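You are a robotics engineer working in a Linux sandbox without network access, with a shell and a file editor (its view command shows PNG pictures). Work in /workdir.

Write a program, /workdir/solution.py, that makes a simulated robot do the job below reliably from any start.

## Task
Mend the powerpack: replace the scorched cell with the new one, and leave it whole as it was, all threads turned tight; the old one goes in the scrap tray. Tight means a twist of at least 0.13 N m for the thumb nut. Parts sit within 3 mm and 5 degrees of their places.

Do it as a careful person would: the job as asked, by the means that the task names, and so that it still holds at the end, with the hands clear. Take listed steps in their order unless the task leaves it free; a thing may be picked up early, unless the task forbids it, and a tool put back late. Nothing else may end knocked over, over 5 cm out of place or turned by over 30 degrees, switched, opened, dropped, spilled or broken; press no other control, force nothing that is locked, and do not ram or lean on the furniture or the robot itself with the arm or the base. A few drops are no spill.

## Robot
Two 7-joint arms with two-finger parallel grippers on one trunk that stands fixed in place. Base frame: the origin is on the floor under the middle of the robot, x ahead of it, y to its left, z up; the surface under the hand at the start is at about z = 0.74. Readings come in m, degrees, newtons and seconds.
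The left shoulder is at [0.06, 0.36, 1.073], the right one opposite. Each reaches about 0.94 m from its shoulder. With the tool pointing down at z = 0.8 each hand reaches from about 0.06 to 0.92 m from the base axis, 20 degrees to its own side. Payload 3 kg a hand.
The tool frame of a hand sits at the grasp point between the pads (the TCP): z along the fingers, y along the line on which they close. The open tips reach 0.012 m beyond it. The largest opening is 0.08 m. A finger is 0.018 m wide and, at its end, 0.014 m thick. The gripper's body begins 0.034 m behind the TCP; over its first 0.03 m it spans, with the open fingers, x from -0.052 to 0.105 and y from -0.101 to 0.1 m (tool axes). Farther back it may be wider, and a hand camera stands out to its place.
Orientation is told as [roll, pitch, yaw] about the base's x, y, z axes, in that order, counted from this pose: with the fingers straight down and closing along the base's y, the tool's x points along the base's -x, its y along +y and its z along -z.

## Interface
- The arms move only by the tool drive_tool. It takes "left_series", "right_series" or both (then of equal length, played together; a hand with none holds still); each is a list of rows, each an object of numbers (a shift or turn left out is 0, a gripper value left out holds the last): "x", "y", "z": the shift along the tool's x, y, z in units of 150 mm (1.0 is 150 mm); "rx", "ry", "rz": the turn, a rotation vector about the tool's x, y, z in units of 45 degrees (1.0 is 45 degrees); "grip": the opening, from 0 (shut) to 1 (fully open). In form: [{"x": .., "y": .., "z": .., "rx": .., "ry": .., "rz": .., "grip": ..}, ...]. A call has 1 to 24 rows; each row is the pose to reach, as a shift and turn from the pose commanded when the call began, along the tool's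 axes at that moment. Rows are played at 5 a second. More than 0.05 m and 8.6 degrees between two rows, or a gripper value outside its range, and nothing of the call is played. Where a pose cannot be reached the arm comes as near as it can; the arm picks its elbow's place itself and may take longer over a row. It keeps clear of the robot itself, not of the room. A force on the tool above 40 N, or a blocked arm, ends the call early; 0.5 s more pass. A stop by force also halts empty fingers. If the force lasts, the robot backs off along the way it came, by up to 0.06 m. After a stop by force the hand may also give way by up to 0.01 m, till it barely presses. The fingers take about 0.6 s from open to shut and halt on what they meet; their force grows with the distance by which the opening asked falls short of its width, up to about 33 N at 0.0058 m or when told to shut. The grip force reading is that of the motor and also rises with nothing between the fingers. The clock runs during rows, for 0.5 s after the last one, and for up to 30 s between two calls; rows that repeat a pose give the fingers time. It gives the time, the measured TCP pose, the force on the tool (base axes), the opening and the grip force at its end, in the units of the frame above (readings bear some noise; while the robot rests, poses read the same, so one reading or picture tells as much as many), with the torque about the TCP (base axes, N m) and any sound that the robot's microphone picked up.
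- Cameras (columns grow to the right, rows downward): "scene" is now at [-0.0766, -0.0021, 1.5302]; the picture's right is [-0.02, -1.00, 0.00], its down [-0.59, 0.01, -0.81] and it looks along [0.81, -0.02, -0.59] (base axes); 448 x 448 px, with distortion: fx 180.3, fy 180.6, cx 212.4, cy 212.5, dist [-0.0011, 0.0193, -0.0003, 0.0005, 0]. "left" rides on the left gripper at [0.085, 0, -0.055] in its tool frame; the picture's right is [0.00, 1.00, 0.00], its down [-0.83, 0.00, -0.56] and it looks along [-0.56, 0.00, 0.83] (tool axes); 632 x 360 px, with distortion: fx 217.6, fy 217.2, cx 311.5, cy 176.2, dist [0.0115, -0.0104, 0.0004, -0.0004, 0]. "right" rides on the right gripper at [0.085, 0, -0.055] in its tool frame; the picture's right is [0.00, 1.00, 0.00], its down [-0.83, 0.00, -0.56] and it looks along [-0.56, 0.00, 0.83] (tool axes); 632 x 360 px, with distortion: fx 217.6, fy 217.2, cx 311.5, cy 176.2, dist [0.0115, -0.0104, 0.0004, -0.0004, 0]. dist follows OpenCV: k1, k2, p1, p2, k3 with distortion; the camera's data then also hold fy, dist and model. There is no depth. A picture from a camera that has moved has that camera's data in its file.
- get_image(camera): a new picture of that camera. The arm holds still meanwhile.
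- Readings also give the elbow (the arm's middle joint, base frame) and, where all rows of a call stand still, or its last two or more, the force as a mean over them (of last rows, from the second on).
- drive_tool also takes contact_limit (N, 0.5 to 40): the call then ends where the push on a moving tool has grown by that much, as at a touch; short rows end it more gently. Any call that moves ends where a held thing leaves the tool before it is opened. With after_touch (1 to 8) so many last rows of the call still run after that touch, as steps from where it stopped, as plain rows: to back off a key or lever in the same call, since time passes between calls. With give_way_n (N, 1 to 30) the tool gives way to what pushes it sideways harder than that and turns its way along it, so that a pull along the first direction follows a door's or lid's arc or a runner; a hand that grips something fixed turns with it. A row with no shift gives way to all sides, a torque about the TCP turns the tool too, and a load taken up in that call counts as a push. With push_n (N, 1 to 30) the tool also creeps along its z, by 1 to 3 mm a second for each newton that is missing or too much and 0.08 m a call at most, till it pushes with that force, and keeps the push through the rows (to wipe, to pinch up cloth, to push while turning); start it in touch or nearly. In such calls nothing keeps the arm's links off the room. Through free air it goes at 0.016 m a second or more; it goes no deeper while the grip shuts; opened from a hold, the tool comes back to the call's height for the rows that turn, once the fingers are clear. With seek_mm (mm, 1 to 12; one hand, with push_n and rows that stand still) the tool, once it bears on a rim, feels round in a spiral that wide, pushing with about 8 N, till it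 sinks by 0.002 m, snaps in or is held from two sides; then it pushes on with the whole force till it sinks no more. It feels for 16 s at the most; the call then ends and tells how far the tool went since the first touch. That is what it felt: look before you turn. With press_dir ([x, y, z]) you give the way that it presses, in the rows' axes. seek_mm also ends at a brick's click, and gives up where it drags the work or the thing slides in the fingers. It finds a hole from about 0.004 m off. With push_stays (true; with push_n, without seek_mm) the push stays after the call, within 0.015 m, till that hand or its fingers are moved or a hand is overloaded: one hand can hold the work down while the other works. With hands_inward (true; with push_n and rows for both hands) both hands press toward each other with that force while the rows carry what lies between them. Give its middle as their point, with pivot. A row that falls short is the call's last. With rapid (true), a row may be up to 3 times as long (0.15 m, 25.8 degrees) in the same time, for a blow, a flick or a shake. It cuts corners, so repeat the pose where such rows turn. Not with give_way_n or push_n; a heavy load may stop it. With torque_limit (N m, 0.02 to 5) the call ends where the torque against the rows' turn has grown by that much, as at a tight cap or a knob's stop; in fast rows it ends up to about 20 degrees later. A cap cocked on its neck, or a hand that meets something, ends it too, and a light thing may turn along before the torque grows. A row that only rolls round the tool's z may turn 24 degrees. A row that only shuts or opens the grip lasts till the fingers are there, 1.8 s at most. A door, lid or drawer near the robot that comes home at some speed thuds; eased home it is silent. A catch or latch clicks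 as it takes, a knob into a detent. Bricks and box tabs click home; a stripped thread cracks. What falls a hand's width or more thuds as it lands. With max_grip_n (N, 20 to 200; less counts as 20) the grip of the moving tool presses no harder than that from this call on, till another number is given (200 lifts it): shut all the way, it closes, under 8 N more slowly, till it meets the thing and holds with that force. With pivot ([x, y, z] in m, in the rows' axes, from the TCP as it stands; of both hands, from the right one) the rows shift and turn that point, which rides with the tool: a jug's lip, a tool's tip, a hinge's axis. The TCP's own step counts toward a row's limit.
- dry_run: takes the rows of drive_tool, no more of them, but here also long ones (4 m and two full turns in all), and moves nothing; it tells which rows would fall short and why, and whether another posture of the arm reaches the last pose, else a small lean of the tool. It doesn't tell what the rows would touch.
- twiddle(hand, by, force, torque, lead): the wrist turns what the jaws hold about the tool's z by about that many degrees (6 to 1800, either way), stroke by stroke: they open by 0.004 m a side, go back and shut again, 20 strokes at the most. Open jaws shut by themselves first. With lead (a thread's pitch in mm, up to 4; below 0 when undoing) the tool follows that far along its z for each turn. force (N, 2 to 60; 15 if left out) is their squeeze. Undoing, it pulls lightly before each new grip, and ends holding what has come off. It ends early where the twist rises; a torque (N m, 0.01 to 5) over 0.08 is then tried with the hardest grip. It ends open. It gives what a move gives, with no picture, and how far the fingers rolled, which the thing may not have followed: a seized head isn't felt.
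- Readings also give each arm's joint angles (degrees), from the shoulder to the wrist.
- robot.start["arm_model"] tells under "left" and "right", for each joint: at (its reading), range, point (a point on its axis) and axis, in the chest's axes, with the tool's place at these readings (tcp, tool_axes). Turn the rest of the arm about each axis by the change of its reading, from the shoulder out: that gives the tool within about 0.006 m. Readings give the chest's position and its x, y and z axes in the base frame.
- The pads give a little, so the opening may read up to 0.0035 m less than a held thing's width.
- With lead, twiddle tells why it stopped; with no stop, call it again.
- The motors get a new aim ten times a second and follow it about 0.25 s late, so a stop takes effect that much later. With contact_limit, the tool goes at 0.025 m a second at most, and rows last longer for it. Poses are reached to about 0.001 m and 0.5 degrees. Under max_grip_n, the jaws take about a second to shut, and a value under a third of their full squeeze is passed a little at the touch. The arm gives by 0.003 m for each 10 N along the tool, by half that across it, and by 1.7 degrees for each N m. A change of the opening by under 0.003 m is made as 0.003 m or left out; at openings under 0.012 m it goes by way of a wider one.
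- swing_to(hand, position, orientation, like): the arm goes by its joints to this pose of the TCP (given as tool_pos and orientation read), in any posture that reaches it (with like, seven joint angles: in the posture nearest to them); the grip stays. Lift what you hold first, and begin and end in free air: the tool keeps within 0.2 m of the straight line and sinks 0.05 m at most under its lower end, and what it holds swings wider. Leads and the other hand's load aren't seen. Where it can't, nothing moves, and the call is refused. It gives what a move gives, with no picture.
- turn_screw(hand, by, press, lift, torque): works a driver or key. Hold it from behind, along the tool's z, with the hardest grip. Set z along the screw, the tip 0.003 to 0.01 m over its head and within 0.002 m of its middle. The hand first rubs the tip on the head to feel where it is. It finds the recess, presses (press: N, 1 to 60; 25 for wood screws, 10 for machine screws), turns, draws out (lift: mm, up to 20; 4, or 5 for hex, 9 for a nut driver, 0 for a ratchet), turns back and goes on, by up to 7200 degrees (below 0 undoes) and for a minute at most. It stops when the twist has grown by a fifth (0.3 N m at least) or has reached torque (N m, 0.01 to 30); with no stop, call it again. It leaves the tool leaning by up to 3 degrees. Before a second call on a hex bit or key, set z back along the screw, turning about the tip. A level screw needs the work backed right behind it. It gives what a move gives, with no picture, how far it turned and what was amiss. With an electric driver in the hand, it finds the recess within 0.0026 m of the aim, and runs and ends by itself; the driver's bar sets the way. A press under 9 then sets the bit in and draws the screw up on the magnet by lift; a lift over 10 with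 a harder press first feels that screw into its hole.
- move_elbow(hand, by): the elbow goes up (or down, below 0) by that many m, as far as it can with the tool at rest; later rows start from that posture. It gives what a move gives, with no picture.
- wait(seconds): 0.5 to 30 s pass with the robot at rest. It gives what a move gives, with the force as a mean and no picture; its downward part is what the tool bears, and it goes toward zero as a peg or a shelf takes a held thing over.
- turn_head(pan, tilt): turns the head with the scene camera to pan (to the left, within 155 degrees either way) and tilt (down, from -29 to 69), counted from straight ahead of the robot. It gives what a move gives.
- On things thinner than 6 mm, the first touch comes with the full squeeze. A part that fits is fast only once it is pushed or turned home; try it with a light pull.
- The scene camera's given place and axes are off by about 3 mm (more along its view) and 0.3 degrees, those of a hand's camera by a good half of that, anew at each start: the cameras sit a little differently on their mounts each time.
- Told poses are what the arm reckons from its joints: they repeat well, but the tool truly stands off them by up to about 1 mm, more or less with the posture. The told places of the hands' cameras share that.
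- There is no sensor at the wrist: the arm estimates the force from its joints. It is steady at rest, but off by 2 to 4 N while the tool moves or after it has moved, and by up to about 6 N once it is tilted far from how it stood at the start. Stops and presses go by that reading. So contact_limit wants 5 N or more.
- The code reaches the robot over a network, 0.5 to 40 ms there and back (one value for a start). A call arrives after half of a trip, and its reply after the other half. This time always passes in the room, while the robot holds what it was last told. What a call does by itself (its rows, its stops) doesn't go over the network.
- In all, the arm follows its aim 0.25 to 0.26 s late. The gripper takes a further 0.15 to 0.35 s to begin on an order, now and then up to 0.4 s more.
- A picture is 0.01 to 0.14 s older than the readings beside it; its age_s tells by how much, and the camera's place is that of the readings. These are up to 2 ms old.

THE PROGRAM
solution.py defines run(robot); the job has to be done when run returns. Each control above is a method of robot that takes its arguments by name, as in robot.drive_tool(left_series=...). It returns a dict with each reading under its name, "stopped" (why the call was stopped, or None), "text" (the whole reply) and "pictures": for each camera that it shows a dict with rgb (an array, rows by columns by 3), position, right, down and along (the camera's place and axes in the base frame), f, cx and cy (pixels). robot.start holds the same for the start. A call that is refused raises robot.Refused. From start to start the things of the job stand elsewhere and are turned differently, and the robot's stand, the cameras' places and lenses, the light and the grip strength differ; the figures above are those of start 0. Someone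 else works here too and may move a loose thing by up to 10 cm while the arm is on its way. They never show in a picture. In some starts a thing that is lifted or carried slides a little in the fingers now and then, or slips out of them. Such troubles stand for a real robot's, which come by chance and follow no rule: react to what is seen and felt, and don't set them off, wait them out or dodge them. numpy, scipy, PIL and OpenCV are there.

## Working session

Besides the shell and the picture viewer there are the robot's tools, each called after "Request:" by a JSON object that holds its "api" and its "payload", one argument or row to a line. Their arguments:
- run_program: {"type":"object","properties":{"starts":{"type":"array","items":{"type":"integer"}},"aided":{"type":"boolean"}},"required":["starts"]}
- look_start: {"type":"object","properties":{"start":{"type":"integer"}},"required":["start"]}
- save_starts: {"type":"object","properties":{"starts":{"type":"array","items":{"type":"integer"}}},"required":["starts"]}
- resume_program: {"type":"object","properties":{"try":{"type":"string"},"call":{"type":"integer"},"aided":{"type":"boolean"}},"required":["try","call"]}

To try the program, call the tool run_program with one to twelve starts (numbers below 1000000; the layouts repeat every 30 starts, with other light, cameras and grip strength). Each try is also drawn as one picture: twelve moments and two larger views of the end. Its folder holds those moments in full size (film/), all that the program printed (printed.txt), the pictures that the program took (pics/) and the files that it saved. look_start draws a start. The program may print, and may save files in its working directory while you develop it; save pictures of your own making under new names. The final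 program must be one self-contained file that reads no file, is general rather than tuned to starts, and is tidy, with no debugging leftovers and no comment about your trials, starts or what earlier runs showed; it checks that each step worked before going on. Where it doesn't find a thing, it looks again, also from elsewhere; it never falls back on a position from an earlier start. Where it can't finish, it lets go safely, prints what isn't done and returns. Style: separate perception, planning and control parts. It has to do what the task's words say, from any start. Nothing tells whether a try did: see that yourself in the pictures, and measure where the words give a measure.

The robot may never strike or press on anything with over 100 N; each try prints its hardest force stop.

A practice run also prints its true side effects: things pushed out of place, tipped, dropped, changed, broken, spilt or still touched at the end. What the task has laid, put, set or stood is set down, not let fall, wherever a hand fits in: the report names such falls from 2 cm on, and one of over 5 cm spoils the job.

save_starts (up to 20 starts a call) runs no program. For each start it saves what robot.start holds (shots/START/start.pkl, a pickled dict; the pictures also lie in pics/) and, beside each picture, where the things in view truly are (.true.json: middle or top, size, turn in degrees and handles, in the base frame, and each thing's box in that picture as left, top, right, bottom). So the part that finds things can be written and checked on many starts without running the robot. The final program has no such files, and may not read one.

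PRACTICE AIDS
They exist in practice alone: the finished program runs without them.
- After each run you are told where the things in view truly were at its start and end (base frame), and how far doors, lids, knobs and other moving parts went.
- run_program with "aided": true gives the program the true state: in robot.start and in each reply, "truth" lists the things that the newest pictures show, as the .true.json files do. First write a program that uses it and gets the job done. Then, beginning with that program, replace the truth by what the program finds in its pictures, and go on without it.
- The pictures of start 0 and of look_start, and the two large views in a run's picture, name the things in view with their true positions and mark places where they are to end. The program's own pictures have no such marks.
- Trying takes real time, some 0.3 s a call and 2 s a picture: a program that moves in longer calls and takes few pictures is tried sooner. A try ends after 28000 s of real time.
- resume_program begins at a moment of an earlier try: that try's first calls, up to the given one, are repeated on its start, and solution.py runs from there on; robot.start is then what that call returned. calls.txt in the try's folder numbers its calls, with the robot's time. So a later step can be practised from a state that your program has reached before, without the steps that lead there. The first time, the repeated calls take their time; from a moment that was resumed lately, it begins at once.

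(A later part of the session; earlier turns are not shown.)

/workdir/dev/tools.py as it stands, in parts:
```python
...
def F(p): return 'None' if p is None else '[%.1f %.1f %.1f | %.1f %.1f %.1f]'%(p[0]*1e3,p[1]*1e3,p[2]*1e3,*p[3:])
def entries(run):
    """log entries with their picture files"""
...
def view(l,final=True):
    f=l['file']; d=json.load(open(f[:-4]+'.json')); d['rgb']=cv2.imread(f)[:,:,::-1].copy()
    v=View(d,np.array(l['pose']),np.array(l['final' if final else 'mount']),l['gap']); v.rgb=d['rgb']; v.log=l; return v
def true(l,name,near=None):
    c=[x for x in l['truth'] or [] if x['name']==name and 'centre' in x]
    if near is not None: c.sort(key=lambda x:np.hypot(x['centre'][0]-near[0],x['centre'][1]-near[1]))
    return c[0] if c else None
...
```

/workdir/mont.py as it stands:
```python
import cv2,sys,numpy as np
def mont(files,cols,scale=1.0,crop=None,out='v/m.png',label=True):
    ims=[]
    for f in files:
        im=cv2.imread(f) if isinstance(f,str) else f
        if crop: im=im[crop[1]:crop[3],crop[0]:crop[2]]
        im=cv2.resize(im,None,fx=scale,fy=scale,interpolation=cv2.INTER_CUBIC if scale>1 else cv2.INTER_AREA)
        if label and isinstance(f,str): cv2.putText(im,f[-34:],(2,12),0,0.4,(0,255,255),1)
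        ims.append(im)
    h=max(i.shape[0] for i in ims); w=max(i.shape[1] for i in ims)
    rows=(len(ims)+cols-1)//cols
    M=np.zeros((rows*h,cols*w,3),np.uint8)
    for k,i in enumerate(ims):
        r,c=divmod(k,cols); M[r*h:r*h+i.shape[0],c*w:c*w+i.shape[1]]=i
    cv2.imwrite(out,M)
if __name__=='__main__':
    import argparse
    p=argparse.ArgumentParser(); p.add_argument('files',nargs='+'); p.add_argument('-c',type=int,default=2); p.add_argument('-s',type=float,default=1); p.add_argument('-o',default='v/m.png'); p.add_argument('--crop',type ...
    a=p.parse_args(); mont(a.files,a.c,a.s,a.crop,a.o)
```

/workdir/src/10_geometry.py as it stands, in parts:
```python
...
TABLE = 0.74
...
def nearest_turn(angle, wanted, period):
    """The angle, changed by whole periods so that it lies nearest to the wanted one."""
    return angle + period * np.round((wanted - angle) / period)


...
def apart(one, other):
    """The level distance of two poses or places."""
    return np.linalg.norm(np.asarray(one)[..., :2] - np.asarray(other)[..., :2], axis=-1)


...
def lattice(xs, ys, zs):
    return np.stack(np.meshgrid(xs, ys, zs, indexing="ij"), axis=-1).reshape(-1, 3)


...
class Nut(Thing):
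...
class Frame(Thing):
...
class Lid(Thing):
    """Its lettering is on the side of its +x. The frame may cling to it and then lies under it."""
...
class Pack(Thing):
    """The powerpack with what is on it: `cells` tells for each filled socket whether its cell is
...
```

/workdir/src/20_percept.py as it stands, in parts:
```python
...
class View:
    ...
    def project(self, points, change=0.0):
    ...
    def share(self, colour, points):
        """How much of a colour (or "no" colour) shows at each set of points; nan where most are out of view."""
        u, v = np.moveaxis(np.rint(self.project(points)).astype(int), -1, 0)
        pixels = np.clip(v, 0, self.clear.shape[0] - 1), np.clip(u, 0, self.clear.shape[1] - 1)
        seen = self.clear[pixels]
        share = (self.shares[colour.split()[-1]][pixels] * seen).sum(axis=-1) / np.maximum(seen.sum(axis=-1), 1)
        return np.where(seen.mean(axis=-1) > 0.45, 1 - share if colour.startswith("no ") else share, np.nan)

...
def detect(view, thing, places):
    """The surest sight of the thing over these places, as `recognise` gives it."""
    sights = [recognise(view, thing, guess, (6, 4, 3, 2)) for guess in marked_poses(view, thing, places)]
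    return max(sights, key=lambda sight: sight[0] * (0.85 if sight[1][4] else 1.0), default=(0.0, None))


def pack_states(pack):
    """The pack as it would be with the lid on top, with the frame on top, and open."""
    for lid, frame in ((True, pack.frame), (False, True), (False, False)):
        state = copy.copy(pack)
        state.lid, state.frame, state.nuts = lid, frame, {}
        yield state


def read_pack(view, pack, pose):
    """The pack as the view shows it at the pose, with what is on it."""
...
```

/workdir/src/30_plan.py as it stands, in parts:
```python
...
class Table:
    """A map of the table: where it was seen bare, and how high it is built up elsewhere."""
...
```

```bash
cd /workdir/dev && cat > u3.py <<'EOF'
from tools import *
import time
for run in ('020_start1','020_start3','021_start1'):
    print('==',run)
    for l in entries(run):
        print(l['n'],os.path.basename(l['file']),l['by'][:5],F(np.array(l['pose'])),l['held'],[ (t['name'][:9],t.get('centre')) for t in l['truth'] or [] if t['name'] in('contact lid','cell frame')])
EOF
python3 u3.py | cut -c1-250
```

```text
== 020_start1
5 006_right.png ['look', 'look_from', 'survey', 'insist', 'g'] [400.0 -100.0 1059.8 | -0.1 0.0 0.1] None [('cell fram', [0.563, -0.045, 0.81]), ('contact l', [0.563, -0.045, 0.822])]
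7 008_right.png ['look', 'look_from', 'survey', 'insist', 'g'] [400.9 200.2 1059.5 | -0.1 0.0 0.1] None [('cell fram', [0.563, -0.045, 0.81]), ('contact l', [0.563, -0.045, 0.822])]
9 011_right.png ['look', 'look_from', 'survey', 'insist', 'g'] [560.2 199.2 1060.3 | 0.0 0.0 0.1] None [('cell fram', [0.563, -0.045, 0.81]), ('contact l', [0.563, -0.045, 0.822])]
11 013_right.png ['look', 'look_from', 'survey', 'insist', 'g'] [559.8 -100.2 1059.6 | 0.0 0.0 0.1] None [('cell fram', [0.563, -0.045, 0.81]), ('contact l', [0.563, -0.045, 0.822])]
14 017_right.png ['look', 'look_from', 'inspect', 'g', 'calibrate'] [572.6 -44.4 919.8 | 0.0 0.0 0.1] None [('cell fram', [0.563, -0.045, 0.81]), ('contact l', [0.563, -0.045, 0.822])]
17 020_right.png ['look', 'look_from', 'calibrate', 'g', 'survey'] [607.4 -44.7 900.1 | 0.0 0.0 -0.4] None [('cell fram', [0.563, -0.045, 0.81]), ('contact l', [0.563, -0.045, 0.822])]
20 024_right.png ['look', 'look_from', 'calibrate', 'g', 'survey'] [562.5 -34.2 925.5 | -0.1 0.1 89.5] None [('cell fram', [0.563, -0.045, 0.81]), ('contact l', [0.563, -0.045, 0.822])]
23 027_right.png ['look', 'look_from', 'calibrate', 'g', 'survey'] [517.2 -44.0 900.0 | 0.0 0.1 179.5] None [('cell fram', [0.563, -0.045, 0.81]), ('contact l', [0.563, -0.045, 0.822])]
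26 031_right.png ['look', 'look_from', 'calibrate', 'g', 'survey'] [542.3 -45.0 969.9 | 0.0 0.0 179.6] None [('cell fram', [0.563, -0.045, 0.81]), ('contact l', [0.563, -0.045, 0.822])]
30 036_right.png ['look', 'look_from', 'inspect', 'g', 'insist'] [573.1 -44.7 920.2 | 0.1 -0.1 0.0] None [('cell fram', [0.563, -0.045, 0.81]), ('contact l', [0.563, -0.045, 0.822])]
82 104_right.png ['check_hold', 'set_down', 'g', 'park', 'g'] [423.8 -44.4 782.9 | 0.1 0.2 89.8] thumb nut [('cell fram', [0.557, -0.045, 0.811]), ('contact l', [0.557, -0.045, 0.823])]
91 114_right.png ['look', 'look_from', 'inspect', 'g', 'insist'] [573.1 -44.6 920.1 | 0.0 0.0 -0.1] None [('cell fram', [0.557, -0.045, 0.811]), ('contact l', [0.557, -0.045, 0.823])]
146 179_right.png ['check_hold', 'set_down', 'g', 'park', 'g'] [367.6 -51.1 784.1 | 0.0 0.3 150.2] thumb nut [('cell fram', [0.568, -0.044, 0.81]), ('contact l', [0.568, -0.044, 0.822])]
155 189_right.png ['look', 'look_from', 'inspect', 'g', 'insist'] [567.5 -45.2 920.7 | 0.1 0.0 3.4] None [('cell fram', [0.568, -0.044, 0.81]), ('contact l', [0.568, -0.044, 0.822])]
159 193_right.png ['look', 'look_from', 'search', 'g', 'inspect'] [580.0 -100.6 1060.5 | 0.0 0.2 179.9] None [('cell fram', [0.568, -0.044, 0.81]), ('contact l', [0.568, -0.044, 0.822])]
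162 196_right.png ['look', 'look_from', 'search', 'g', 'inspect'] [560.5 -100.6 1059.9 | -0.1 -0.2 0.0] None [('cell fram', [0.568, -0.044, 0.81]), ('contact l', [0.568, -0.044, 0.822])]
165 200_right.png ['look', 'look_from', 'inspect', 'g', 'insist'] [571.9 -17.1 919.5 | 0.0 0.0 12.8] None [('cell fram', [0.568, -0.044, 0.81]), ('contact l', [0.568, -0.044, 0.822])]
177 213_right.png ['check_hold', 'set_down', 'g', 'park', 'g'] [383.9 134.8 792.5 | -0.1 0.0 103.0] lid [('cell fram', [0.388, 0.115, 0.774]), ('contact l', [0.388, 0.115, 0.786])]
185 221_right.png ['look', 'look_from', 'inspect', 'g', 'insist'] [573.4 -22.1 919.6 | -0.1 0.2 12.6] None [('cell fram', [0.387, 0.119, 0.744]), ('contact l', [0.387, 0.119, 0.756])]
194 231_right.png ['look', 'look_from', 'close_in', 'scrap_old', 'insist'] [585.8 -196.0 939.4 | 0.0 0.0 103.0] scorched cell [('cell fram', [0.387, 0.119, 0.744]), ('contact l', [0.387, 0.119, 0.756])]
196 233_right.png ['check_hold', 'set_down', 'g', 'scrap_old', 'insist'] [584.5 -191.1 837.0 | 0.1 0.0 105.0] scorched cell [('cell fram', [0.387, 0.119, 0.744]), ('contact l', [0.387, 0.119, 0.756])]
204 242_right.png ['look', 'look_from', 'inspect', 'g', 'insist'] [571.9 -19.6 919.4 | -0.1 0.1 13.1] None [('cell fram', [0.387, 0.119, 0.744]), ('contact l', [0.387, 0.119, 0.756])]
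207 245_right.png ['look', 'look_from', 'close_in', 'old_in_tray', 'insist'] [584.5 -192.0 910.0 | -0.2 0.1 90.2] None [('cell fram', [0.387, 0.119, 0.744]), ('contact l', [0.387, 0.119, 0.756])]
210 248_right.png ['look', 'look_from', 'close_in', 'pick', 'g'] [444.8 102.2 872.3 | -0.1 0.2 90.1] None [('cell fram', [0.387, 0.119, 0.744]), ('contact l', [0.387, 0.119, 0.756])]
213 251_right.png ['look', 'look_from', 'search', 'g', 'close_in'] [400.3 200.5 1060.1 | 0.3 0.3 -0.2] None [('cell fram', [0.387, 0.119, 0.744]), ('contact l', [0.387, 0.119, 0.756])]
216 255_right.png ['look', 'look_from', 'close_in', 'pick', 'g'] [443.4 102.6 872.7 | 0.0 0.0 90.2] None [('cell fram', [0.387, 0.119, 0.744]), ('contact l', [0.387, 0.119, 0.756])]
227 266_right.png ['check_hold', 'seat', 'g', 'insert_new', 'insist'] [570.8 -56.1 926.9 | 0.3 -0.1 103.0] new cell [('cell fram', [0.387, 0.119, 0.744]), ('contact l', [0.387, 0.119, 0.756])]
241 281_right.png ['look', 'look_from', 'inspect', 'g', 'insist'] [572.3 -20.4 920.7 | 0.3 -0.2 13.1] None [('cell fram', [0.387, 0.119, 0.744]), ('contact l', [0.387, 0.119, 0.756])]
244 284_right.png ['look', 'look_from', 'close_in', 'pick', 'g'] [384.1 135.6 832.7 | 0.0 0.1 102.7] None [('cell fram', [0.387, 0.119, 0.744]), ('contact l', [0.387, 0.119, 0.756])]
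254 295_right.png ['check_hold', 'seat', 'g', 'replace_cover', 'insist'] [563.2 -21.3 886.8 | -0.2 0.2 -76.9] lid [('cell fram', [0.56, -0.009, 0.869]), ('contact l', [0.56, -0.009, 0.88])]
345 390_right.png ['check_hold', 'set_down', 'g', 'park', 'g'] [465.9 24.1 793.8 | 0.2 -2.8 -78.0] lid [('cell fram', [0.464, 0.036, 0.775]), ('contact l', [0.464, 0.036, 0.787])]
354 400_right.png ['look', 'look_from', 'inspect', 'g', 'insist'] [572.2 -20.0 920.0 | -0.2 0.1 12.6] None [('cell fram', [0.465, 0.037, 0.744]), ('contact l', [0.465, 0.037, 0.756])]
357 403_right.png ['look', 'look_from', 'close_in', 'pick', 'g'] [467.8 19.3 831.9 | -0.1 0.0 102.9] None [('cell fram', [0.465, 0.037, 0.744]), ('contact l', [0.465, 0.037, 0.756])]
369 415_right.png ['check_hold', 'seat', 'g', 'replace_cover', 'insist'] [560.0 -19.0 886.7 | 0.1 -0.4 -80.5] lid [('cell fram', [0.462, 0.037, 0.744]), ('contact l', [0.562, -0.029, 0.88])]
456 506_right.png ['check_hold', 'set_down', 'g', 'park', 'g'] [407.0 67.3 792.7 | 0.2 -0.7 -80.8] lid [('cell fram', [0.462, 0.037, 0.744]), ('contact l', [0.409, 0.057, 0.786])]
465 515_right.png ['look', 'look_from', 'inspect', 'g', 'insist'] [569.7 -17.7 920.6 | -0.3 0.1 9.5] None [('cell fram', [0.462, 0.037, 0.745]), ('contact l', [0.409, 0.056, 0.752])]
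468 518_right.png ['look', 'look_from', 'close_in', 'pick', 'g'] [407.9 64.3 832.4 | -0.1 0.0 98.9] None [('cell fram', [0.462, 0.037, 0.745]), ('contact l', [0.409, 0.056, 0.752])]
472 522_right.png ['look', 'look_from', 'close_in', 'pick', 'g'] [410.2 51.5 831.9 | -0.1 0.0 99.0] None [('cell fram', [0.462, 0.037, 0.745]), ('contact l', [0.409, 0.056, 0.752])]
483 534_right.png ['check_hold', 'seat', 'g', 'replace_cover', 'insist'] [560.1 -19.4 887.1 | -0.2 0.3 -80.7] lid [('cell fram', [0.462, 0.037, 0.744]), ('contact l', [0.561, -0.022, 0.876])]
572 626_right.png ['check_hold', 'set_down', 'g', 'park', 'g'] [407.9 67.5 797.3 | -0.2 -0.4 -81.0] lid [('cell fram', [0.462, 0.037, 0.744]), ('contact l', [0.408, 0.065, 0.785])]
581 635_right.png ['look', 'look_from', 'inspect', 'g', 'insist'] [570.0 -17.7 920.2 | -0.2 0.0 9.2] None [('cell fram', [0.462, 0.037, 0.744]), ('contact l', [0.408, 0.064, 0.747])]
584 638_right.png ['look', 'look_from', 'close_in', 'pick', 'g'] [408.1 64.0 833.0 | -0.2 0.1 99.2] None [('cell fram', [0.462, 0.037, 0.744]), ('contact l', [0.408, 0.064, 0.747])]
594 648_right.png ['check_hold', 'seat', 'g', 'replace_cover', 'insist'] [560.1 -19.7 886.2 | 0.3 -0.1 -81.2] lid [('cell fram', [0.463, 0.037, 0.744]), ('contact l', [0.56, -0.019, 0.871])]
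678 735_right.png ['check_hold', 'set_down', 'g', 'park', 'g'] [409.6 62.6 796.6 | -0.3 3.7 -79.9] lid [('cell fram', [0.463, 0.037, 0.744]), ('contact l', [0.409, 0.064, 0.782])]
689 746_right.png ['look', 'look_from', 'inspect', 'g', 'insist'] [569.4 -17.7 920.2 | -0.2 -0.2 9.2] None [('cell fram', [0.463, 0.037, 0.744]), ('contact l', [0.409, 0.065, 0.747])]
== 020_start3
5 006_right.png ['look', 'look_from', 'survey', 'insist', 'g'] [399.9 -100.2 1060.3 | 0.1 -0.1 0.1] None [('cell fram', [0.513, 0.055, 0.81]), ('contact l', [0.513, 0.055, 0.822])]
7 008_right.png ['look', 'look_from', 'survey', 'insist', 'g'] [400.8 200.4 1059.5 | 0.0 0.0 0.1] None [('cell fram', [0.513, 0.055, 0.81]), ('contact l', [0.513, 0.055, 0.822])]
9 010_right.png ['look', 'look_from', 'survey', 'insist', 'g'] [560.4 199.0 1059.1 | 0.1 0.1 0.1] None [('cell fram', [0.513, 0.055, 0.81]), ('contact l', [0.513, 0.055, 0.822])]
11 013_right.png ['look', 'look_from', 'survey', 'insist', 'g'] [559.6 -99.6 1059.5 | 0.1 0.0 0.1] None [('cell fram', [0.513, 0.055, 0.81]), ('contact l', [0.513, 0.055, 0.822])]
14 017_right.png ['look', 'look_from', 'inspect', 'g', 'calibrate'] [523.8 55.9 920.1 | -0.2 0.0 0.0] None [('cell fram', [0.513, 0.055, 0.81]), ('contact l', [0.513, 0.055, 0.822])]
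17 020_right.png ['look', 'look_from', 'calibrate', 'g', 'survey'] [558.1 55.1 900.0 | -0.2 0.0 0.0] None [('cell fram', [0.513, 0.055, 0.81]), ('contact l', [0.513, 0.055, 0.822])]
20 024_right.png ['look', 'look_from', 'calibrate', 'g', 'survey'] [513.0 65.1 925.9 | -0.1 -0.3 89.9] None [('cell fram', [0.513, 0.055, 0.81]), ('contact l', [0.513, 0.055, 0.822])]
23 027_right.png ['look', 'look_from', 'calibrate', 'g', 'survey'] [467.6 55.8 899.6 | 0.2 -0.2 180.0] None [('cell fram', [0.513, 0.055, 0.81]), ('contact l', [0.513, 0.055, 0.822])]
26 031_right.png ['look', 'look_from', 'calibrate', 'g', 'survey'] [492.9 55.1 969.2 | 0.2 -0.2 180.1] None [('cell fram', [0.513, 0.055, 0.81]), ('contact l', [0.513, 0.055, 0.822])]
30 036_right.png ['look', 'look_from', 'inspect', 'g', 'insist'] [522.3 55.2 920.0 | 0.3 0.0 0.1] None [('cell fram', [0.513, 0.055, 0.81]), ('contact l', [0.513, 0.055, 0.822])]
93 117_right.png ['check_hold', 'set_down', 'g', 'park', 'g'] [368.1 55.8 783.6 | 0.0 -0.1 90.3] thumb nut [('cell fram', [0.501, 0.055, 0.811]), ('contact l', [0.501, 0.055, 0.823])]
101 126_right.png ['look', 'look_from', 'inspect', 'g', 'insist'] [522.1 55.2 919.6 | 0.2 0.1 0.2] None [('cell fram', [0.501, 0.055, 0.811]), ('contact l', [0.501, 0.055, 0.823])]
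158 191_right.png ['check_hold', 'set_down', 'g', 'park', 'g'] [336.1 104.1 782.8 | -0.1 0.1 90.2] thumb nut [('cell fram', [0.507, 0.056, 0.81]), ('contact l', [0.507, 0.056, 0.822])]
167 201_right.png ['look', 'look_from', 'inspect', 'g', 'insist'] [510.5 57.1 920.4 | 0.2 -0.1 9.8] None [('cell fram', [0.507, 0.056, 0.81]), ('contact l', [0.507, 0.056, 0.822])]
179 214_right.png ['check_hold', 'set_down', 'g', 'park', 'g'] [391.9 163.6 792.6 | -0.1 0.0 105.4] lid [('cell fram', [0.507, 0.056, 0.81]), ('contact l', [0.392, 0.163, 0.786])]
187 223_right.png ['look', 'look_from', 'inspect', 'g', 'insist'] [515.1 59.3 919.6 | -0.1 -0.1 15.2] None [('cell fram', [0.507, 0.056, 0.81]), ('contact l', [0.393, 0.164, 0.747])]
191 227_right.png ['look', 'look_from', 'search', 'g', 'inspect'] [580.2 149.9 1060.2 | 0.3 -0.1 180.0] None [('cell fram', [0.507, 0.056, 0.81]), ('contact l', [0.393, 0.164, 0.747])]
194 231_right.png ['look', 'look_from', 'search', 'g', 'inspect'] [400.4 199.9 1060.1 | 0.2 0.0 -0.2] None [('cell fram', [0.507, 0.056, 0.81]), ('contact l', [0.393, 0.164, 0.747])]
197 234_right.png ['look', 'look_from', 'search', 'g', 'inspect'] [580.0 -100.2 1060.1 | -0.2 -0.1 180.2] None [('cell fram', [0.507, 0.056, 0.81]), ('contact l', [0.393, 0.164, 0.747])]
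200 237_right.png ['look', 'look_from', 'search', 'g', 'inspect'] [560.2 200.6 1059.4 | 0.0 0.2 -0.2] None [('cell fram', [0.507, 0.056, 0.81]), ('contact l', [0.393, 0.164, 0.747])]
202 239_right.png ['look', 'look_from', 'search', 'g', 'inspect'] [400.5 -99.8 1060.0 | 0.0 0.1 -0.2] None [('cell fram', [0.507, 0.056, 0.81]), ('contact l', [0.393, 0.164, 0.747])]
204 242_right.png ['look', 'look_from', 'search', 'g', 'inspect'] [680.5 0.4 1060.2 | -0.1 0.3 90.1] None [('cell fram', [0.507, 0.056, 0.81]), ('contact l', [0.393, 0.164, 0.747])]
206 244_right.png ['look', 'look_from', 'search', 'g', 'inspect'] [560.3 -100.0 1060.3 | 0.0 -0.2 0.1] None [('cell fram', [0.507, 0.056, 0.81]), ('contact l', [0.393, 0.164, 0.747])]
208 246_right.png ['look', 'look_from', 'search', 'g', 'inspect'] [550.2 200.3 1060.2 | 0.1 0.1 90.2] None [('cell fram', [0.507, 0.056, 0.81]), ('contact l', [0.393, 0.164, 0.747])]
210 248_right.png ['look', 'look_from', 'search', 'g', 'inspect'] [420.1 200.0 1060.1 | 0.0 0.1 180.2] None [('cell fram', [0.507, 0.056, 0.81]), ('contact l', [0.393, 0.164, 0.747])]
212 250_right.png ['look', 'look_from', 'search', 'g', 'inspect'] [418.9 -99.8 1060.2 | -0.1 0.1 180.1] None [('cell fram', [0.507, 0.056, 0.81]), ('contact l', [0.393, 0.164, 0.747])]
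215 254_right.png ['look', 'look_from', 'search', 'g', 'inspect'] [499.1 -300.1 1060.5 | 0.0 0.0 -0.3] None [('cell fram', [0.507, 0.056, 0.81]), ('contact l', [0.393, 0.164, 0.747])]
== 021_start1
5 006_right.png ['look', 'look_from', 'survey', 'insist', 'g'] [399.5 -99.7 1059.4 | -0.1 0.0 0.1] None [('cell fram', [0.563, -0.045, 0.81]), ('contact l', [0.563, -0.045, 0.822])]
7 008_right.png ['look', 'look_from', 'survey', 'insist', 'g'] [400.7 200.5 1060.0 | -0.1 0.0 0.1] None [('cell fram', [0.563, -0.045, 0.81]), ('contact l', [0.563, -0.045, 0.822])]
9 011_right.png ['look', 'look_from', 'survey', 'insist', 'g'] [559.9 199.6 1060.1 | 0.0 0.0 0.1] None [('cell fram', [0.563, -0.045, 0.81]), ('contact l', [0.563, -0.045, 0.822])]
11 013_right.png ['look', 'look_from', 'survey', 'insist', 'g'] [559.1 -100.7 1060.1 | 0.1 0.0 0.1] None [('cell fram', [0.563, -0.045, 0.81]), ('contact l', [0.563, -0.045, 0.822])]
14 017_right.png ['look', 'look_from', 'inspect', 'g', 'calibrate'] [571.9 -43.9 920.0 | 0.0 0.0 -0.4] None [('cell fram', [0.563, -0.045, 0.81]), ('contact l', [0.563, -0.045, 0.822])]
17 020_right.png ['look', 'look_from', 'calibrate', 'g', 'survey'] [607.7 -44.2 900.1 | 0.0 0.0 -0.4] None [('cell fram', [0.563, -0.045, 0.81]), ('contact l', [0.563, -0.045, 0.822])]
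20 024_right.png ['look', 'look_from', 'calibrate', 'g', 'survey'] [562.9 -34.3 925.2 | -0.1 0.2 89.7] None [('cell fram', [0.563, -0.045, 0.81]), ('contact l', [0.563, -0.045, 0.822])]
23 027_right.png ['look', 'look_from', 'calibrate', 'g', 'survey'] [517.5 -44.1 899.4 | 0.0 0.0 179.6] None [('cell fram', [0.563, -0.045, 0.81]), ('contact l', [0.563, -0.045, 0.822])]
26 031_right.png ['look', 'look_from', 'calibrate', 'g', 'survey'] [542.2 -44.3 970.3 | 0.0 0.0 179.7] None [('cell fram', [0.563, -0.045, 0.81]), ('contact l', [0.563, -0.045, 0.822])]
30 036_right.png ['look', 'look_from', 'inspect', 'g', 'insist'] [572.2 -44.9 920.0 | 0.1 0.2 0.2] None [('cell fram', [0.563, -0.045, 0.81]), ('contact l', [0.563, -0.045, 0.822])]
106 129_right.png ['check_hold', 'set_down', 'g', 'park', 'g'] [424.0 -48.2 783.8 | 0.1 0.1 90.2] thumb nut [('cell fram', [0.554, -0.047, 0.811]), ('contact l', [0.554, -0.047, 0.823])]
114 139_right.png ['look', 'look_from', 'inspect', 'g', 'insist'] [572.7 -44.7 920.0 | -0.2 0.0 0.2] None [('cell fram', [0.554, -0.047, 0.811]), ('contact l', [0.554, -0.047, 0.823])]
193 227_right.png ['look', 'look_from', 'inspect', 'g', 'insist'] [563.1 -46.2 919.9 | 0.0 0.0 3.7] None [('cell fram', [0.558, -0.046, 0.81]), ('contact l', [0.558, -0.046, 0.822])]
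195 229_right.png ['look', 'look_from', 'inspect', 'g', 'insist'] [567.4 -45.6 919.8 | 0.0 0.0 7.9] None [('cell fram', [0.558, -0.046, 0.81]), ('contact l', [0.558, -0.046, 0.822])]
```

```bash
cd /workdir/dev && cat > u4.py <<'EOF'
from tools import *
import time
tab=Table([]) if False else None
P=lattice(np.arange(0.16,0.96,0.004),np.arange(-0.6,0.7,0.004),[TABLE])
def places(v,near,r=0.15):
    p=P[apart(P,near)<r]
    return p[~np.isnan(v.share('wood',p[:,None]+(0,0,0.015))),:2]
for run in sys.argv[1:]:
    print('==',run)
    for l in entries(run):
        if l['by'][0]!='look' or l['held']: continue
        t=true(l,'powerpack base')
        if not t: continue
        v=view(l); out=[]
        t0=time.time()
        pk=Pack('p')
        lid=true(l,'contact lid'); fr=true(l,'cell frame')
        st='lid' if lid and lid['centre'][2]>0.81 else 'frame' if fr and fr['centre'][2]>0.80 else 'open'
        best=None
        for name,s in zip(('lid','frame','open'),pack_states(pk)):
            sure,pose=detect(v,s,places(v,t['centre']))
            out.append('%s %.2f %s'%(name,sure,'' if pose is None else '(%.0f %.0f %.0f)'%(*(pose[:2]-t['centre'][:2])*1e3,nearest_turn(pose[5]-t['yaw'],0,180))))
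            if best is None or sure>best[0]: best=(sure,s,pose,name)
        extra=''
        if best[0]>0:
            s=read_pack(v,best[1],best[2]); extra='%s %s %s'%({k:round(float(x)*1e3,1) for k,x in s.nuts.items()},s.cells if best[3]=='open' else '',(s.pose[:2]-t['centre'][:2])*1e3)
        print(l['n'],l['by'][2][:7],st,'OK ' if best[3]==st and best[0]>0 else 'BAD',' | '.join(out),extra,'%.1fs'%(time.time()-t0))
EOF
python3 u4.py 020_start1 020_start3 021_start1 022_start12
```

```text
== 020_start1
5 survey lid OK  lid 0.63 (-0 1 1) | frame 0.00  | open 0.00  {-1: -1.1, 1: 0.2}  [-0.04  0.45] 0.7s
9 survey lid OK  lid 0.54 (-0 1 0) | frame 0.00  | open 0.00 (6 1 6) {-1: 0.5, 1: 1.1}  [-0.1   0.61] 1.0s
11 survey lid OK  lid 0.63 (0 0 0) | frame 0.00  | open 0.14 (6 80 5) {-1: -2.2, 1: 0.2}  [-0.09  0.33] 1.0s
14 inspect lid OK  lid 0.57 (-0 0 -0) | frame 0.00  | open 0.00 (44 -139 9) {-1: 0.9, 1: 0.5}  [-0.28  0.23] 1.5s
17 calibra lid OK  lid 0.68 (0 0 -0) | frame 0.00  | open 0.03 (47 -145 9) {-1: 0.9, 1: 0.1}  [0.1 0.4] 2.7s
20 calibra lid OK  lid 0.92 (0 0 0) | frame 0.00  | open 0.13 (4 68 0) {-1: 0.3, 1: 0.6}  [0.04 0.24] 0.9s
23 calibra lid OK  lid 0.69 (-0 0 0) | frame 0.00  | open 0.09 (-6 51 6) {-1: 0.6, 1: 0.4}  [-0.01  0.19] 1.1s
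26 calibra lid OK  lid 0.64 (-0 0 0) | frame 0.00  | open 0.09 (-4 34 5) {-1: 0.3, 1: 0.4}  [0.07 0.27] 1.5s
30 inspect lid OK  lid 0.61 (0 0 -0) | frame 0.00  | open 0.04 (45 -139 8) {-1: 0.9, 1: 0.4}  [0.35 0.11] 1.0s
91 inspect lid OK  lid 0.60 (-0 -0 -0) | frame 0.00  | open 0.05 (53 -139 0) {1: 0.5}  [-0.09 -0.31] 2.0s
155 inspect lid OK  lid 0.62 (0 -0 -0) | frame 0.00  | open 0.00 (45 -142 -15) {}  [ 0.35 -0.16] 0.9s
159 search lid OK  lid 0.70 (0 -1 -0) | frame 0.00  | open 0.00  {}  [ 0.24 -0.78] 0.5s
162 search lid OK  lid 0.74 (0 0 -0) | frame 0.00  | open 0.00 (-9 93 -17) {}  [0.08 0.1 ] 0.7s
165 inspect lid OK  lid 0.55 (1 -0 -0) | frame 0.00  | open 0.06 (45 -143 -17) {}  [ 0.6  -0.28] 0.9s
185 inspect open OK  lid 0.00  | frame 0.00  | open 0.69 (-0 -1 0) {} {0: False, 1: True, 2: False, 3: False} [-0.42 -0.56] 0.4s
204 inspect open OK  lid 0.00  | frame 0.00  | open 0.68 (-0 -0 -0) {} {0: False, 2: False, 3: False} [-0.29 -0.06] 0.3s
207 close_i open OK  lid 0.00  | frame 0.00  | open 0.56 (0 -0 -0) {} {0: False, 3: False} [ 0.27 -0.62] 0.5s
210 close_i open BAD lid 0.00  | frame 0.00  | open 0.00   0.1s
216 close_i open BAD lid 0.00  | frame 0.00  | open 0.00   0.1s
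241 inspect open OK  lid 0.00  | frame 0.00  | open 0.77 (-0 1 -0) {} {0: False, 1: False, 2: False, 3: False} [-0.24  0.65] 0.5s
244 close_i open BAD lid 0.00  | frame 0.00  | open 0.00   0.1s
354 inspect open OK  lid 0.00  | frame 0.00  | open 0.77 (-1 -0 0) {} {0: False, 1: False, 2: False, 3: False} [-0.63 -0.08] 0.5s
357 close_i open BAD lid 0.00  | frame 0.00  | open 0.00   0.2s
465 inspect open OK  lid 0.00  | frame 0.00  | open 0.76 (-0 0 0) {} {0: False, 1: False, 2: False, 3: False} [-0.49  0.18] 0.5s
468 close_i open BAD lid 0.00  | frame 0.00  | open 0.00   0.1s
472 close_i open BAD lid 0.00  | frame 0.00  | open 0.00   0.1s
581 inspect open OK  lid 0.00  | frame 0.00  | open 0.74 (-1 -0 0) {} {0: False, 1: False, 2: False, 3: False} [-0.79 -0.15] 0.5s
584 close_i open BAD lid 0.00  | frame 0.00  | open 0.00   0.1s
689 inspect open OK  lid 0.00  | frame 0.00  | open 0.74 (-1 0 0) {} {0: False, 1: False, 2: False, 3: False} [-0.51  0.3 ] 0.5s
== 020_start3
5 survey lid OK  lid 0.62 (-1 3 -0) | frame 0.00  | open 0.15 (18 57 -7) {-1: -0.5, 1: -2.1}  [-1.26  2.26] 1.5s
7 survey lid OK  lid 0.66 (-0 1 0) | frame 0.00  | open 0.00  {-1: -0.6, 1: -0.1}  [-0.29  1.22] 1.2s
9 survey lid OK  lid 0.87 (-0 1 0) | frame 0.00  | open 0.17 (1 -54 7) {-1: -0.0, 1: 1.2}  [-0.07  1.27] 1.9s
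11 survey lid OK  lid 0.72 (-1 1 0) | frame 0.00  | open 0.15 (6 56 1) {-1: 0.0, 1: -0.6}  [-1.31  1.16] 2.2s
14 inspect lid OK  lid 0.56 (-1 1 0) | frame 0.00  | open 0.00  {-1: 0.2, 1: 0.4}  [-0.9   0.99] 1.3s
17 calibra lid OK  lid 0.69 (-1 1 0) | frame 0.00  | open 0.00 (13 45 -0) {-1: 0.2, 1: 0.2}  [-0.57  0.8 ] 1.9s
20 calibra lid OK  lid 0.92 (-1 1 0) | frame 0.00  | open 0.12 (2 69 1) {-1: 1.2, 1: 0.1}  [-0.53  0.8 ] 1.1s
23 calibra lid OK  lid 0.62 (-1 1 0) | frame 0.00  | open 0.14 (-2 79 1) {-1: 0.2, 1: -0.0}  [-0.5   0.81] 2.0s
26 calibra lid OK  lid 0.65 (-1 1 0) | frame 0.00  | open 0.00 (-5 30 8) {-1: -0.2, 1: -0.1}  [-0.45  0.81] 0.9s
30 inspect lid OK  lid 0.54 (-1 1 0) | frame 0.00  | open 0.00  {-1: 0.1, 1: 0.1}  [-0.94  0.84] 1.6s
101 inspect lid OK  lid 0.61 (-0 0 -0) | frame 0.00  | open 0.09 (6 99 -17) {1: 0.6}  [-0.29  0.29] 2.2s
167 inspect lid OK  lid 0.61 (-1 1 0) | frame 0.00  | open 0.00  {}  [-1.19  0.7 ] 0.8s
187 inspect frame OK  lid 0.00  | frame 0.76 (-1 0 0) | open 0.00  {}  [-1.08  0.48] 0.5s
191 search frame BAD lid 0.00  | frame 0.00  | open 0.00   0.2s
194 search frame OK  lid 0.00  | frame 0.85 (-1 1 0) | open 0.00  {}  [-0.6   1.12] 0.8s
197 search frame OK  lid 0.00  | frame 0.87 (-1 1 0) | open 0.00  {}  [-1.25  0.67] 0.9s
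200 search frame OK  lid 0.00  | frame 1.00 (-1 1 0) | open 0.00  {}  [-0.84  0.55] 0.8s
202 search frame OK  lid 0.00  | frame 0.91 (-2 1 -0) | open 0.00  {}  [-2.    1.01] 1.0s
204 search frame BAD lid 0.00  | frame 0.00 (-2 -0 1) | open 0.00   0.3s
206 search frame BAD lid 0.00  | frame 0.00  | open 0.00   0.2s
208 search frame BAD lid 0.00  | frame 0.00  | open 0.00   0.1s
210 search frame BAD lid 0.00  | frame 0.00  | open 0.00   0.2s
212 search frame BAD lid 0.00  | frame 0.00  | open 0.12 (-7 86 -27) {} {} [-6.13 92.44] 0.7s
== 021_start1
5 survey lid OK  lid 0.64 (0 1 1) | frame 0.00  | open 0.00  {-1: -2.6, 1: -0.3}  [0.55 0.98] 0.6s
9 survey lid OK  lid 0.56 (0 0 1) | frame 0.00  | open 0.00 (7 1 6) {-1: 0.5, 1: 0.9}  [0.41 0.38] 1.0s
11 survey lid OK  lid 0.66 (-1 1 -0) | frame 0.00  | open 0.14 (5 80 5) {-1: 0.5, 1: -0.2}  [-0.94  0.68] 1.0s
14 inspect lid OK  lid 0.54 (-0 0 0) | frame 0.00  | open 0.06 (49 -140 3) {-1: 0.8, 1: 0.5}  [-0.33  0.45] 1.7s
17 calibra lid OK  lid 0.69 (-0 0 0) | frame 0.00  | open 0.12 (5 81 8) {-1: 0.4, 1: 0.2}  [-0.07  0.38] 2.0s
20 calibra lid OK  lid 0.92 (-0 -0 0) | frame 0.00  | open 0.12 (3 67 1) {-1: 0.4, 1: 0.4}  [-0.07 -0.02] 0.8s
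23 calibra lid OK  lid 0.70 (-0 0 0) | frame 0.00  | open 0.18 (-2 79 1) {-1: 0.4, 1: 0.2}  [-0.27  0.22] 1.8s
26 calibra lid OK  lid 0.64 (-0 0 0) | frame 0.00  | open 0.14 (-0 33 0) {-1: 0.1, 1: 0.3}  [-0.09  0.03] 0.9s
30 inspect lid OK  lid 0.58 (-0 0 0) | frame 0.00  | open 0.00 (45 -139 8) {-1: 0.8, 1: 0.6}  [-0.28  0.35] 1.0s
114 inspect lid OK  lid 0.66 (-1 -0 -0) | frame 0.00  | open 0.04 (53 -136 4) {1: 0.6}  [-1.06 -0.23] 1.1s
193 inspect lid OK  lid 0.57 (-1 1 -0) | frame 0.00  | open 0.03 (41 -146 -2) {}  [-0.63  0.54] 1.0s
195 inspect lid OK  lid 0.55 (-0 1 -0) | frame 0.00  | open 0.03 (40 -145 -1) {}  [-0.46  0.54] 1.0s
== 022_start12
5 survey lid OK  lid 0.72 (-1 4 1) | frame 0.00  | open 0.00  {-1: -1.5, 1: -0.1}  [-1.13  3.59] 0.6s
9 survey lid OK  lid 0.54 (-1 3 0) | frame 0.00  | open 0.00 (12 6 14) {-1: 0.1, 1: 0.4}  [-1.26  3.08] 1.0s
11 survey lid OK  lid 0.70 (-2 3 0) | frame 0.00  | open 0.00 (5 47 -7) {-1: -1.5, 1: -0.0}  [-1.67  3.03] 2.2s
14 inspect lid OK  lid 0.62 (-1 3 -0) | frame 0.00  | open 0.00  {-1: 0.2, 1: -0.0}  [-1.44  2.69] 1.2s
17 calibra lid OK  lid 0.59 (-1 3 -0) | frame 0.00  | open 0.12 (6 83 6) {-1: 0.4, 1: 0.0}  [-1.54  2.8 ] 1.3s
20 calibra lid OK  lid 0.92 (-2 -2 0) | frame 0.00  | open 0.09 (-3 69 4) {-1: -0.3, 1: 0.7}  [-2.45 -1.57] 1.1s
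23 calibra lid OK  lid 0.73 (1 -2 0) | frame 0.00  | open 0.09 (-7 79 -7) {-1: -0.0, 1: 0.1}  [ 1.4 -2.4] 1.1s
26 calibra lid OK  lid 0.74 (2 -3 0) | frame 0.00  | open 0.22 (2 -3 0) {-1: -0.2, 1: 0.5}  [ 1.78 -2.57] 1.2s
```

```bash
cd /workdir/dev && cat > u5.py <<'EOF'
from tools import *
import time
P=lattice(np.arange(0.16,0.96,0.004),np.arange(-0.6,0.7,0.004),[TABLE])
def places(v,near,r=0.15):
    p=P[apart(P,near)<r]
    return p[~np.isnan(v.share('wood',p[:,None]+(0,0,0.015))),:2]
for run in sys.argv[1:]:
    print('==',run)
    for l in entries(run):
        if l['by'][0]!='look' or l['held']: continue
        v=view(l); out=[]
        for name,th in (('contact lid',Lid('l')),('cell frame',Frame('f')),('thumb nut',Nut('n'))):
            for t in [x for x in l['truth'] if x['name']==name and x['centre'][2]<0.77]:
                if name=='cell frame' and true(l,'contact lid') and apart(true(l,'contact lid')['centre'],t['centre'])<0.01: continue
                px=v.project(np.array(t['centre']))
                sure,pose=detect(v,th,places(v,t['centre'],0.15 if th.period else 0.025))
                out.append('%s@%d,%d z%.0f t%s %.2f %s'%(name[-5:],*px,t['centre'][2]*1e3,t['tilt'],sure,'' if pose is None else '(%.0f %.0f z%.0f %.0f)'%(*(pose[:2]-t['centre'][:2])*1e3,pose[2]*1e3,nearest_turn(pose[5]-t['yaw'],0,180) if th.period else 0)))
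        if out: print(l['n'],l['by'][2][:7],' | '.join(out))
EOF
python3 u5.py 020_start1 020_start3 021_start1
```

```text
== 020_start1
91 inspect b nut@309,-62 z746 t0 0.00 
155 inspect b nut@320,-62 z746 t0 0.00  | b nut@321,-62 z746 t0 0.00 
159 search b nut@288,193 z746 t0 1.00 (-1 -1 z740 0) | b nut@284,172 z746 t0 0.95 (-0 -1 z740 0)
162 search b nut@355,-62 z746 t0 0.00  | b nut@355,-22 z746 t0 0.00 
165 inspect b nut@331,-62 z746 t0 0.00  | b nut@318,-62 z746 t0 0.00 
185 inspect t lid@569,-51 z756 t0 0.00  | b nut@340,-62 z746 t0 0.00  | b nut@325,-62 z746 t0 0.00 
204 inspect t lid@566,-51 z756 t0 0.00  | b nut@338,-62 z746 t0 0.00  | b nut@323,-62 z746 t0 0.00 
207 close_i t lid@420,293 z756 t0 0.00 (-123 -64 z740 -13) | b nut@464,221 z746 t0 1.00 (-0 -1 z740 0) | b nut@424,224 z746 t0 0.00 
210 close_i t lid@375,162 z756 t0 0.86 (0 -2 z749 0) | b nut@459,-60 z746 t0 0.00  | b nut@352,-62 z746 t0 0.00 
213 search t lid@257,84 z756 t0 1.00 (-0 0 z749 0) | b nut@145,71 z746 t0 0.85 (-1 -1 z740 0) | b nut@163,107 z746 t0 0.98 (-0 -0 z740 0)
216 close_i t lid@373,161 z756 t0 1.00 (-0 1 z749 0) | b nut@457,-60 z746 t0 0.00  | b nut@349,-62 z746 t0 0.00 
241 inspect t lid@564,-51 z756 t0 0.00  | b nut@337,-62 z746 t0 0.00  | b nut@322,-62 z746 t0 0.00 
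244 close_i t lid@312,148 z756 t0 1.00 (0 1 z749 0) | b nut@500,-58 z746 t0 0.00  | b nut@316,-62 z746 t0 0.00 
354 inspect t lid@409,16 z756 t0 1.00 (-1 -0 z749 0) | b nut@336,-62 z746 t0 0.00  | b nut@322,-62 z746 t0 0.00 
357 close_i t lid@309,190 z756 t0 0.99 (-1 1 z749 0) | b nut@490,98 z746 t0 0.82 (-2 -0 z740 0) | b nut@405,87 z746 t0 0.82 (-1 0 z740 0)
465 inspect t lid@455,-60 z752 t12 0.00  | frame@398,9 z745 t0 0.00  | b nut@312,-62 z746 t0 0.00  | b nut@307,-62 z746 t0 0.00 
468 close_i t lid@311,157 z752 t12 0.51 (-0 -2 z740 0) | frame@237,116 z745 t0 0.00  | b nut@431,-34 z746 t0 0.00  | b nut@314,-43 z746 t0 0.00 
472 close_i t lid@312,172 z752 t12 0.61 (-1 1 z740 0) | frame@241,134 z745 t0 0.00  | b nut@425,0 z746 t0 0.89 (-1 -0 z740 0) | b nut@315,-7 z746 t0 0.00 
581 inspect t lid@462,-60 z747 t0 0.00  | frame@397,8 z744 t0 0.00  | b nut@310,-62 z746 t0 0.00  | b nut@306,-62 z746 t0 0.00 
584 close_i t lid@311,163 z747 t0 0.84 (0 1 z740 0) | frame@239,115 z744 t0 0.00  | b nut@432,-32 z746 t0 0.00  | b nut@316,-41 z746 t0 0.00 
689 inspect t lid@463,-60 z747 t0 0.00  | frame@396,9 z744 t0 0.00  | b nut@309,-62 z746 t0 0.00  | b nut@305,-62 z746 t0 0.00 
== 020_start3
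101 inspect b nut@310,-62 z746 t0 0.00 
167 inspect b nut@420,-61 z746 t0 0.00  | b nut@339,-60 z746 t0 0.00 
187 inspect t lid@466,21 z747 t0 0.99 (-2 -0 z740 0) | b nut@442,-60 z746 t0 0.00  | b nut@358,-62 z746 t0 0.00 
191 search t lid@303,184 z747 t0 0.90 (-2 -1 z740 0) | b nut@330,204 z746 t0 0.93 (-1 -0 z740 0) | b nut@353,193 z746 t0 1.00 (-1 -1 z740 0)
194 search t lid@287,87 z747 t0 1.00 (-1 1 z740 0) | b nut@243,45 z746 t0 1.00 (-0 1 z740 0) | b nut@215,70 z746 t0 1.00 (-0 1 z740 0)
197 search t lid@184,183 z747 t0 0.96 (-2 1 z740 0) | b nut@220,204 z746 t0 0.96 (-0 -0 z740 0) | b nut@238,192 z746 t0 0.99 (-0 -0 z740 0)
200 search t lid@279,-52 z747 t0 0.00  | b nut@218,-61 z746 t0 0.00  | b nut@183,-61 z746 t0 0.00 
202 search t lid@475,87 z747 t0 1.00 (-1 1 z740 -0) | b nut@449,46 z746 t0 0.90 (-1 1 z740 0) | b nut@410,70 z746 t0 0.95 (-1 1 z740 0)
204 search t lid@451,177 z747 t0 0.90 (-3 -0 z740 0) | b nut@492,150 z746 t0 1.00 (-1 -1 z740 0) | b nut@487,126 z746 t0 1.00 (-1 -1 z740 0)
206 search t lid@526,-47 z747 t0 0.00  | b nut@501,-58 z746 t0 0.00  | b nut@446,-60 z746 t0 0.00 
208 search t lid@413,68 z747 t0 1.00 (-2 -0 z740 0) | b nut@465,20 z746 t0 0.84 (-1 0 z740 0) | b nut@454,-25 z746 t0 0.00 
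210 search t lid@331,109 z747 t0 1.00 (-1 0 z740 0) | b nut@363,140 z746 t0 1.00 (1 0 z740 0) | b nut@392,123 z746 t0 1.00 (1 -0 z740 0)
212 search t lid@154,107 z747 t0 1.00 (-2 1 z740 0) | b nut@200,138 z746 t0 1.00 (-1 0 z740 0) | b nut@222,121 z746 t0 1.00 (-1 0 z740 0)
215 search t lid@631,20 z747 t0 0.00  | b nut@615,-30 z746 t0 0.00  | b nut@576,-7 z746 t0 0.00 
== 021_start1
114 inspect b nut@306,-62 z746 t0 0.00 
193 inspect b nut@324,71 z751 t90 0.00  | b nut@319,-62 z746 t0 0.00 
195 inspect b nut@328,67 z751 t90 0.00  | b nut@333,-62 z746 t0 0.00 
```

```bash
cd /workdir && python3 mont.py runs/020_start1/pics/638_right.png runs/020_start1/pics/635_right.png runs/021_start1/pics/229_right.png runs/020_start3/pics/223_right.png -c 2 -s 1.3 -o v/a.png
```

```text
(no output)
```

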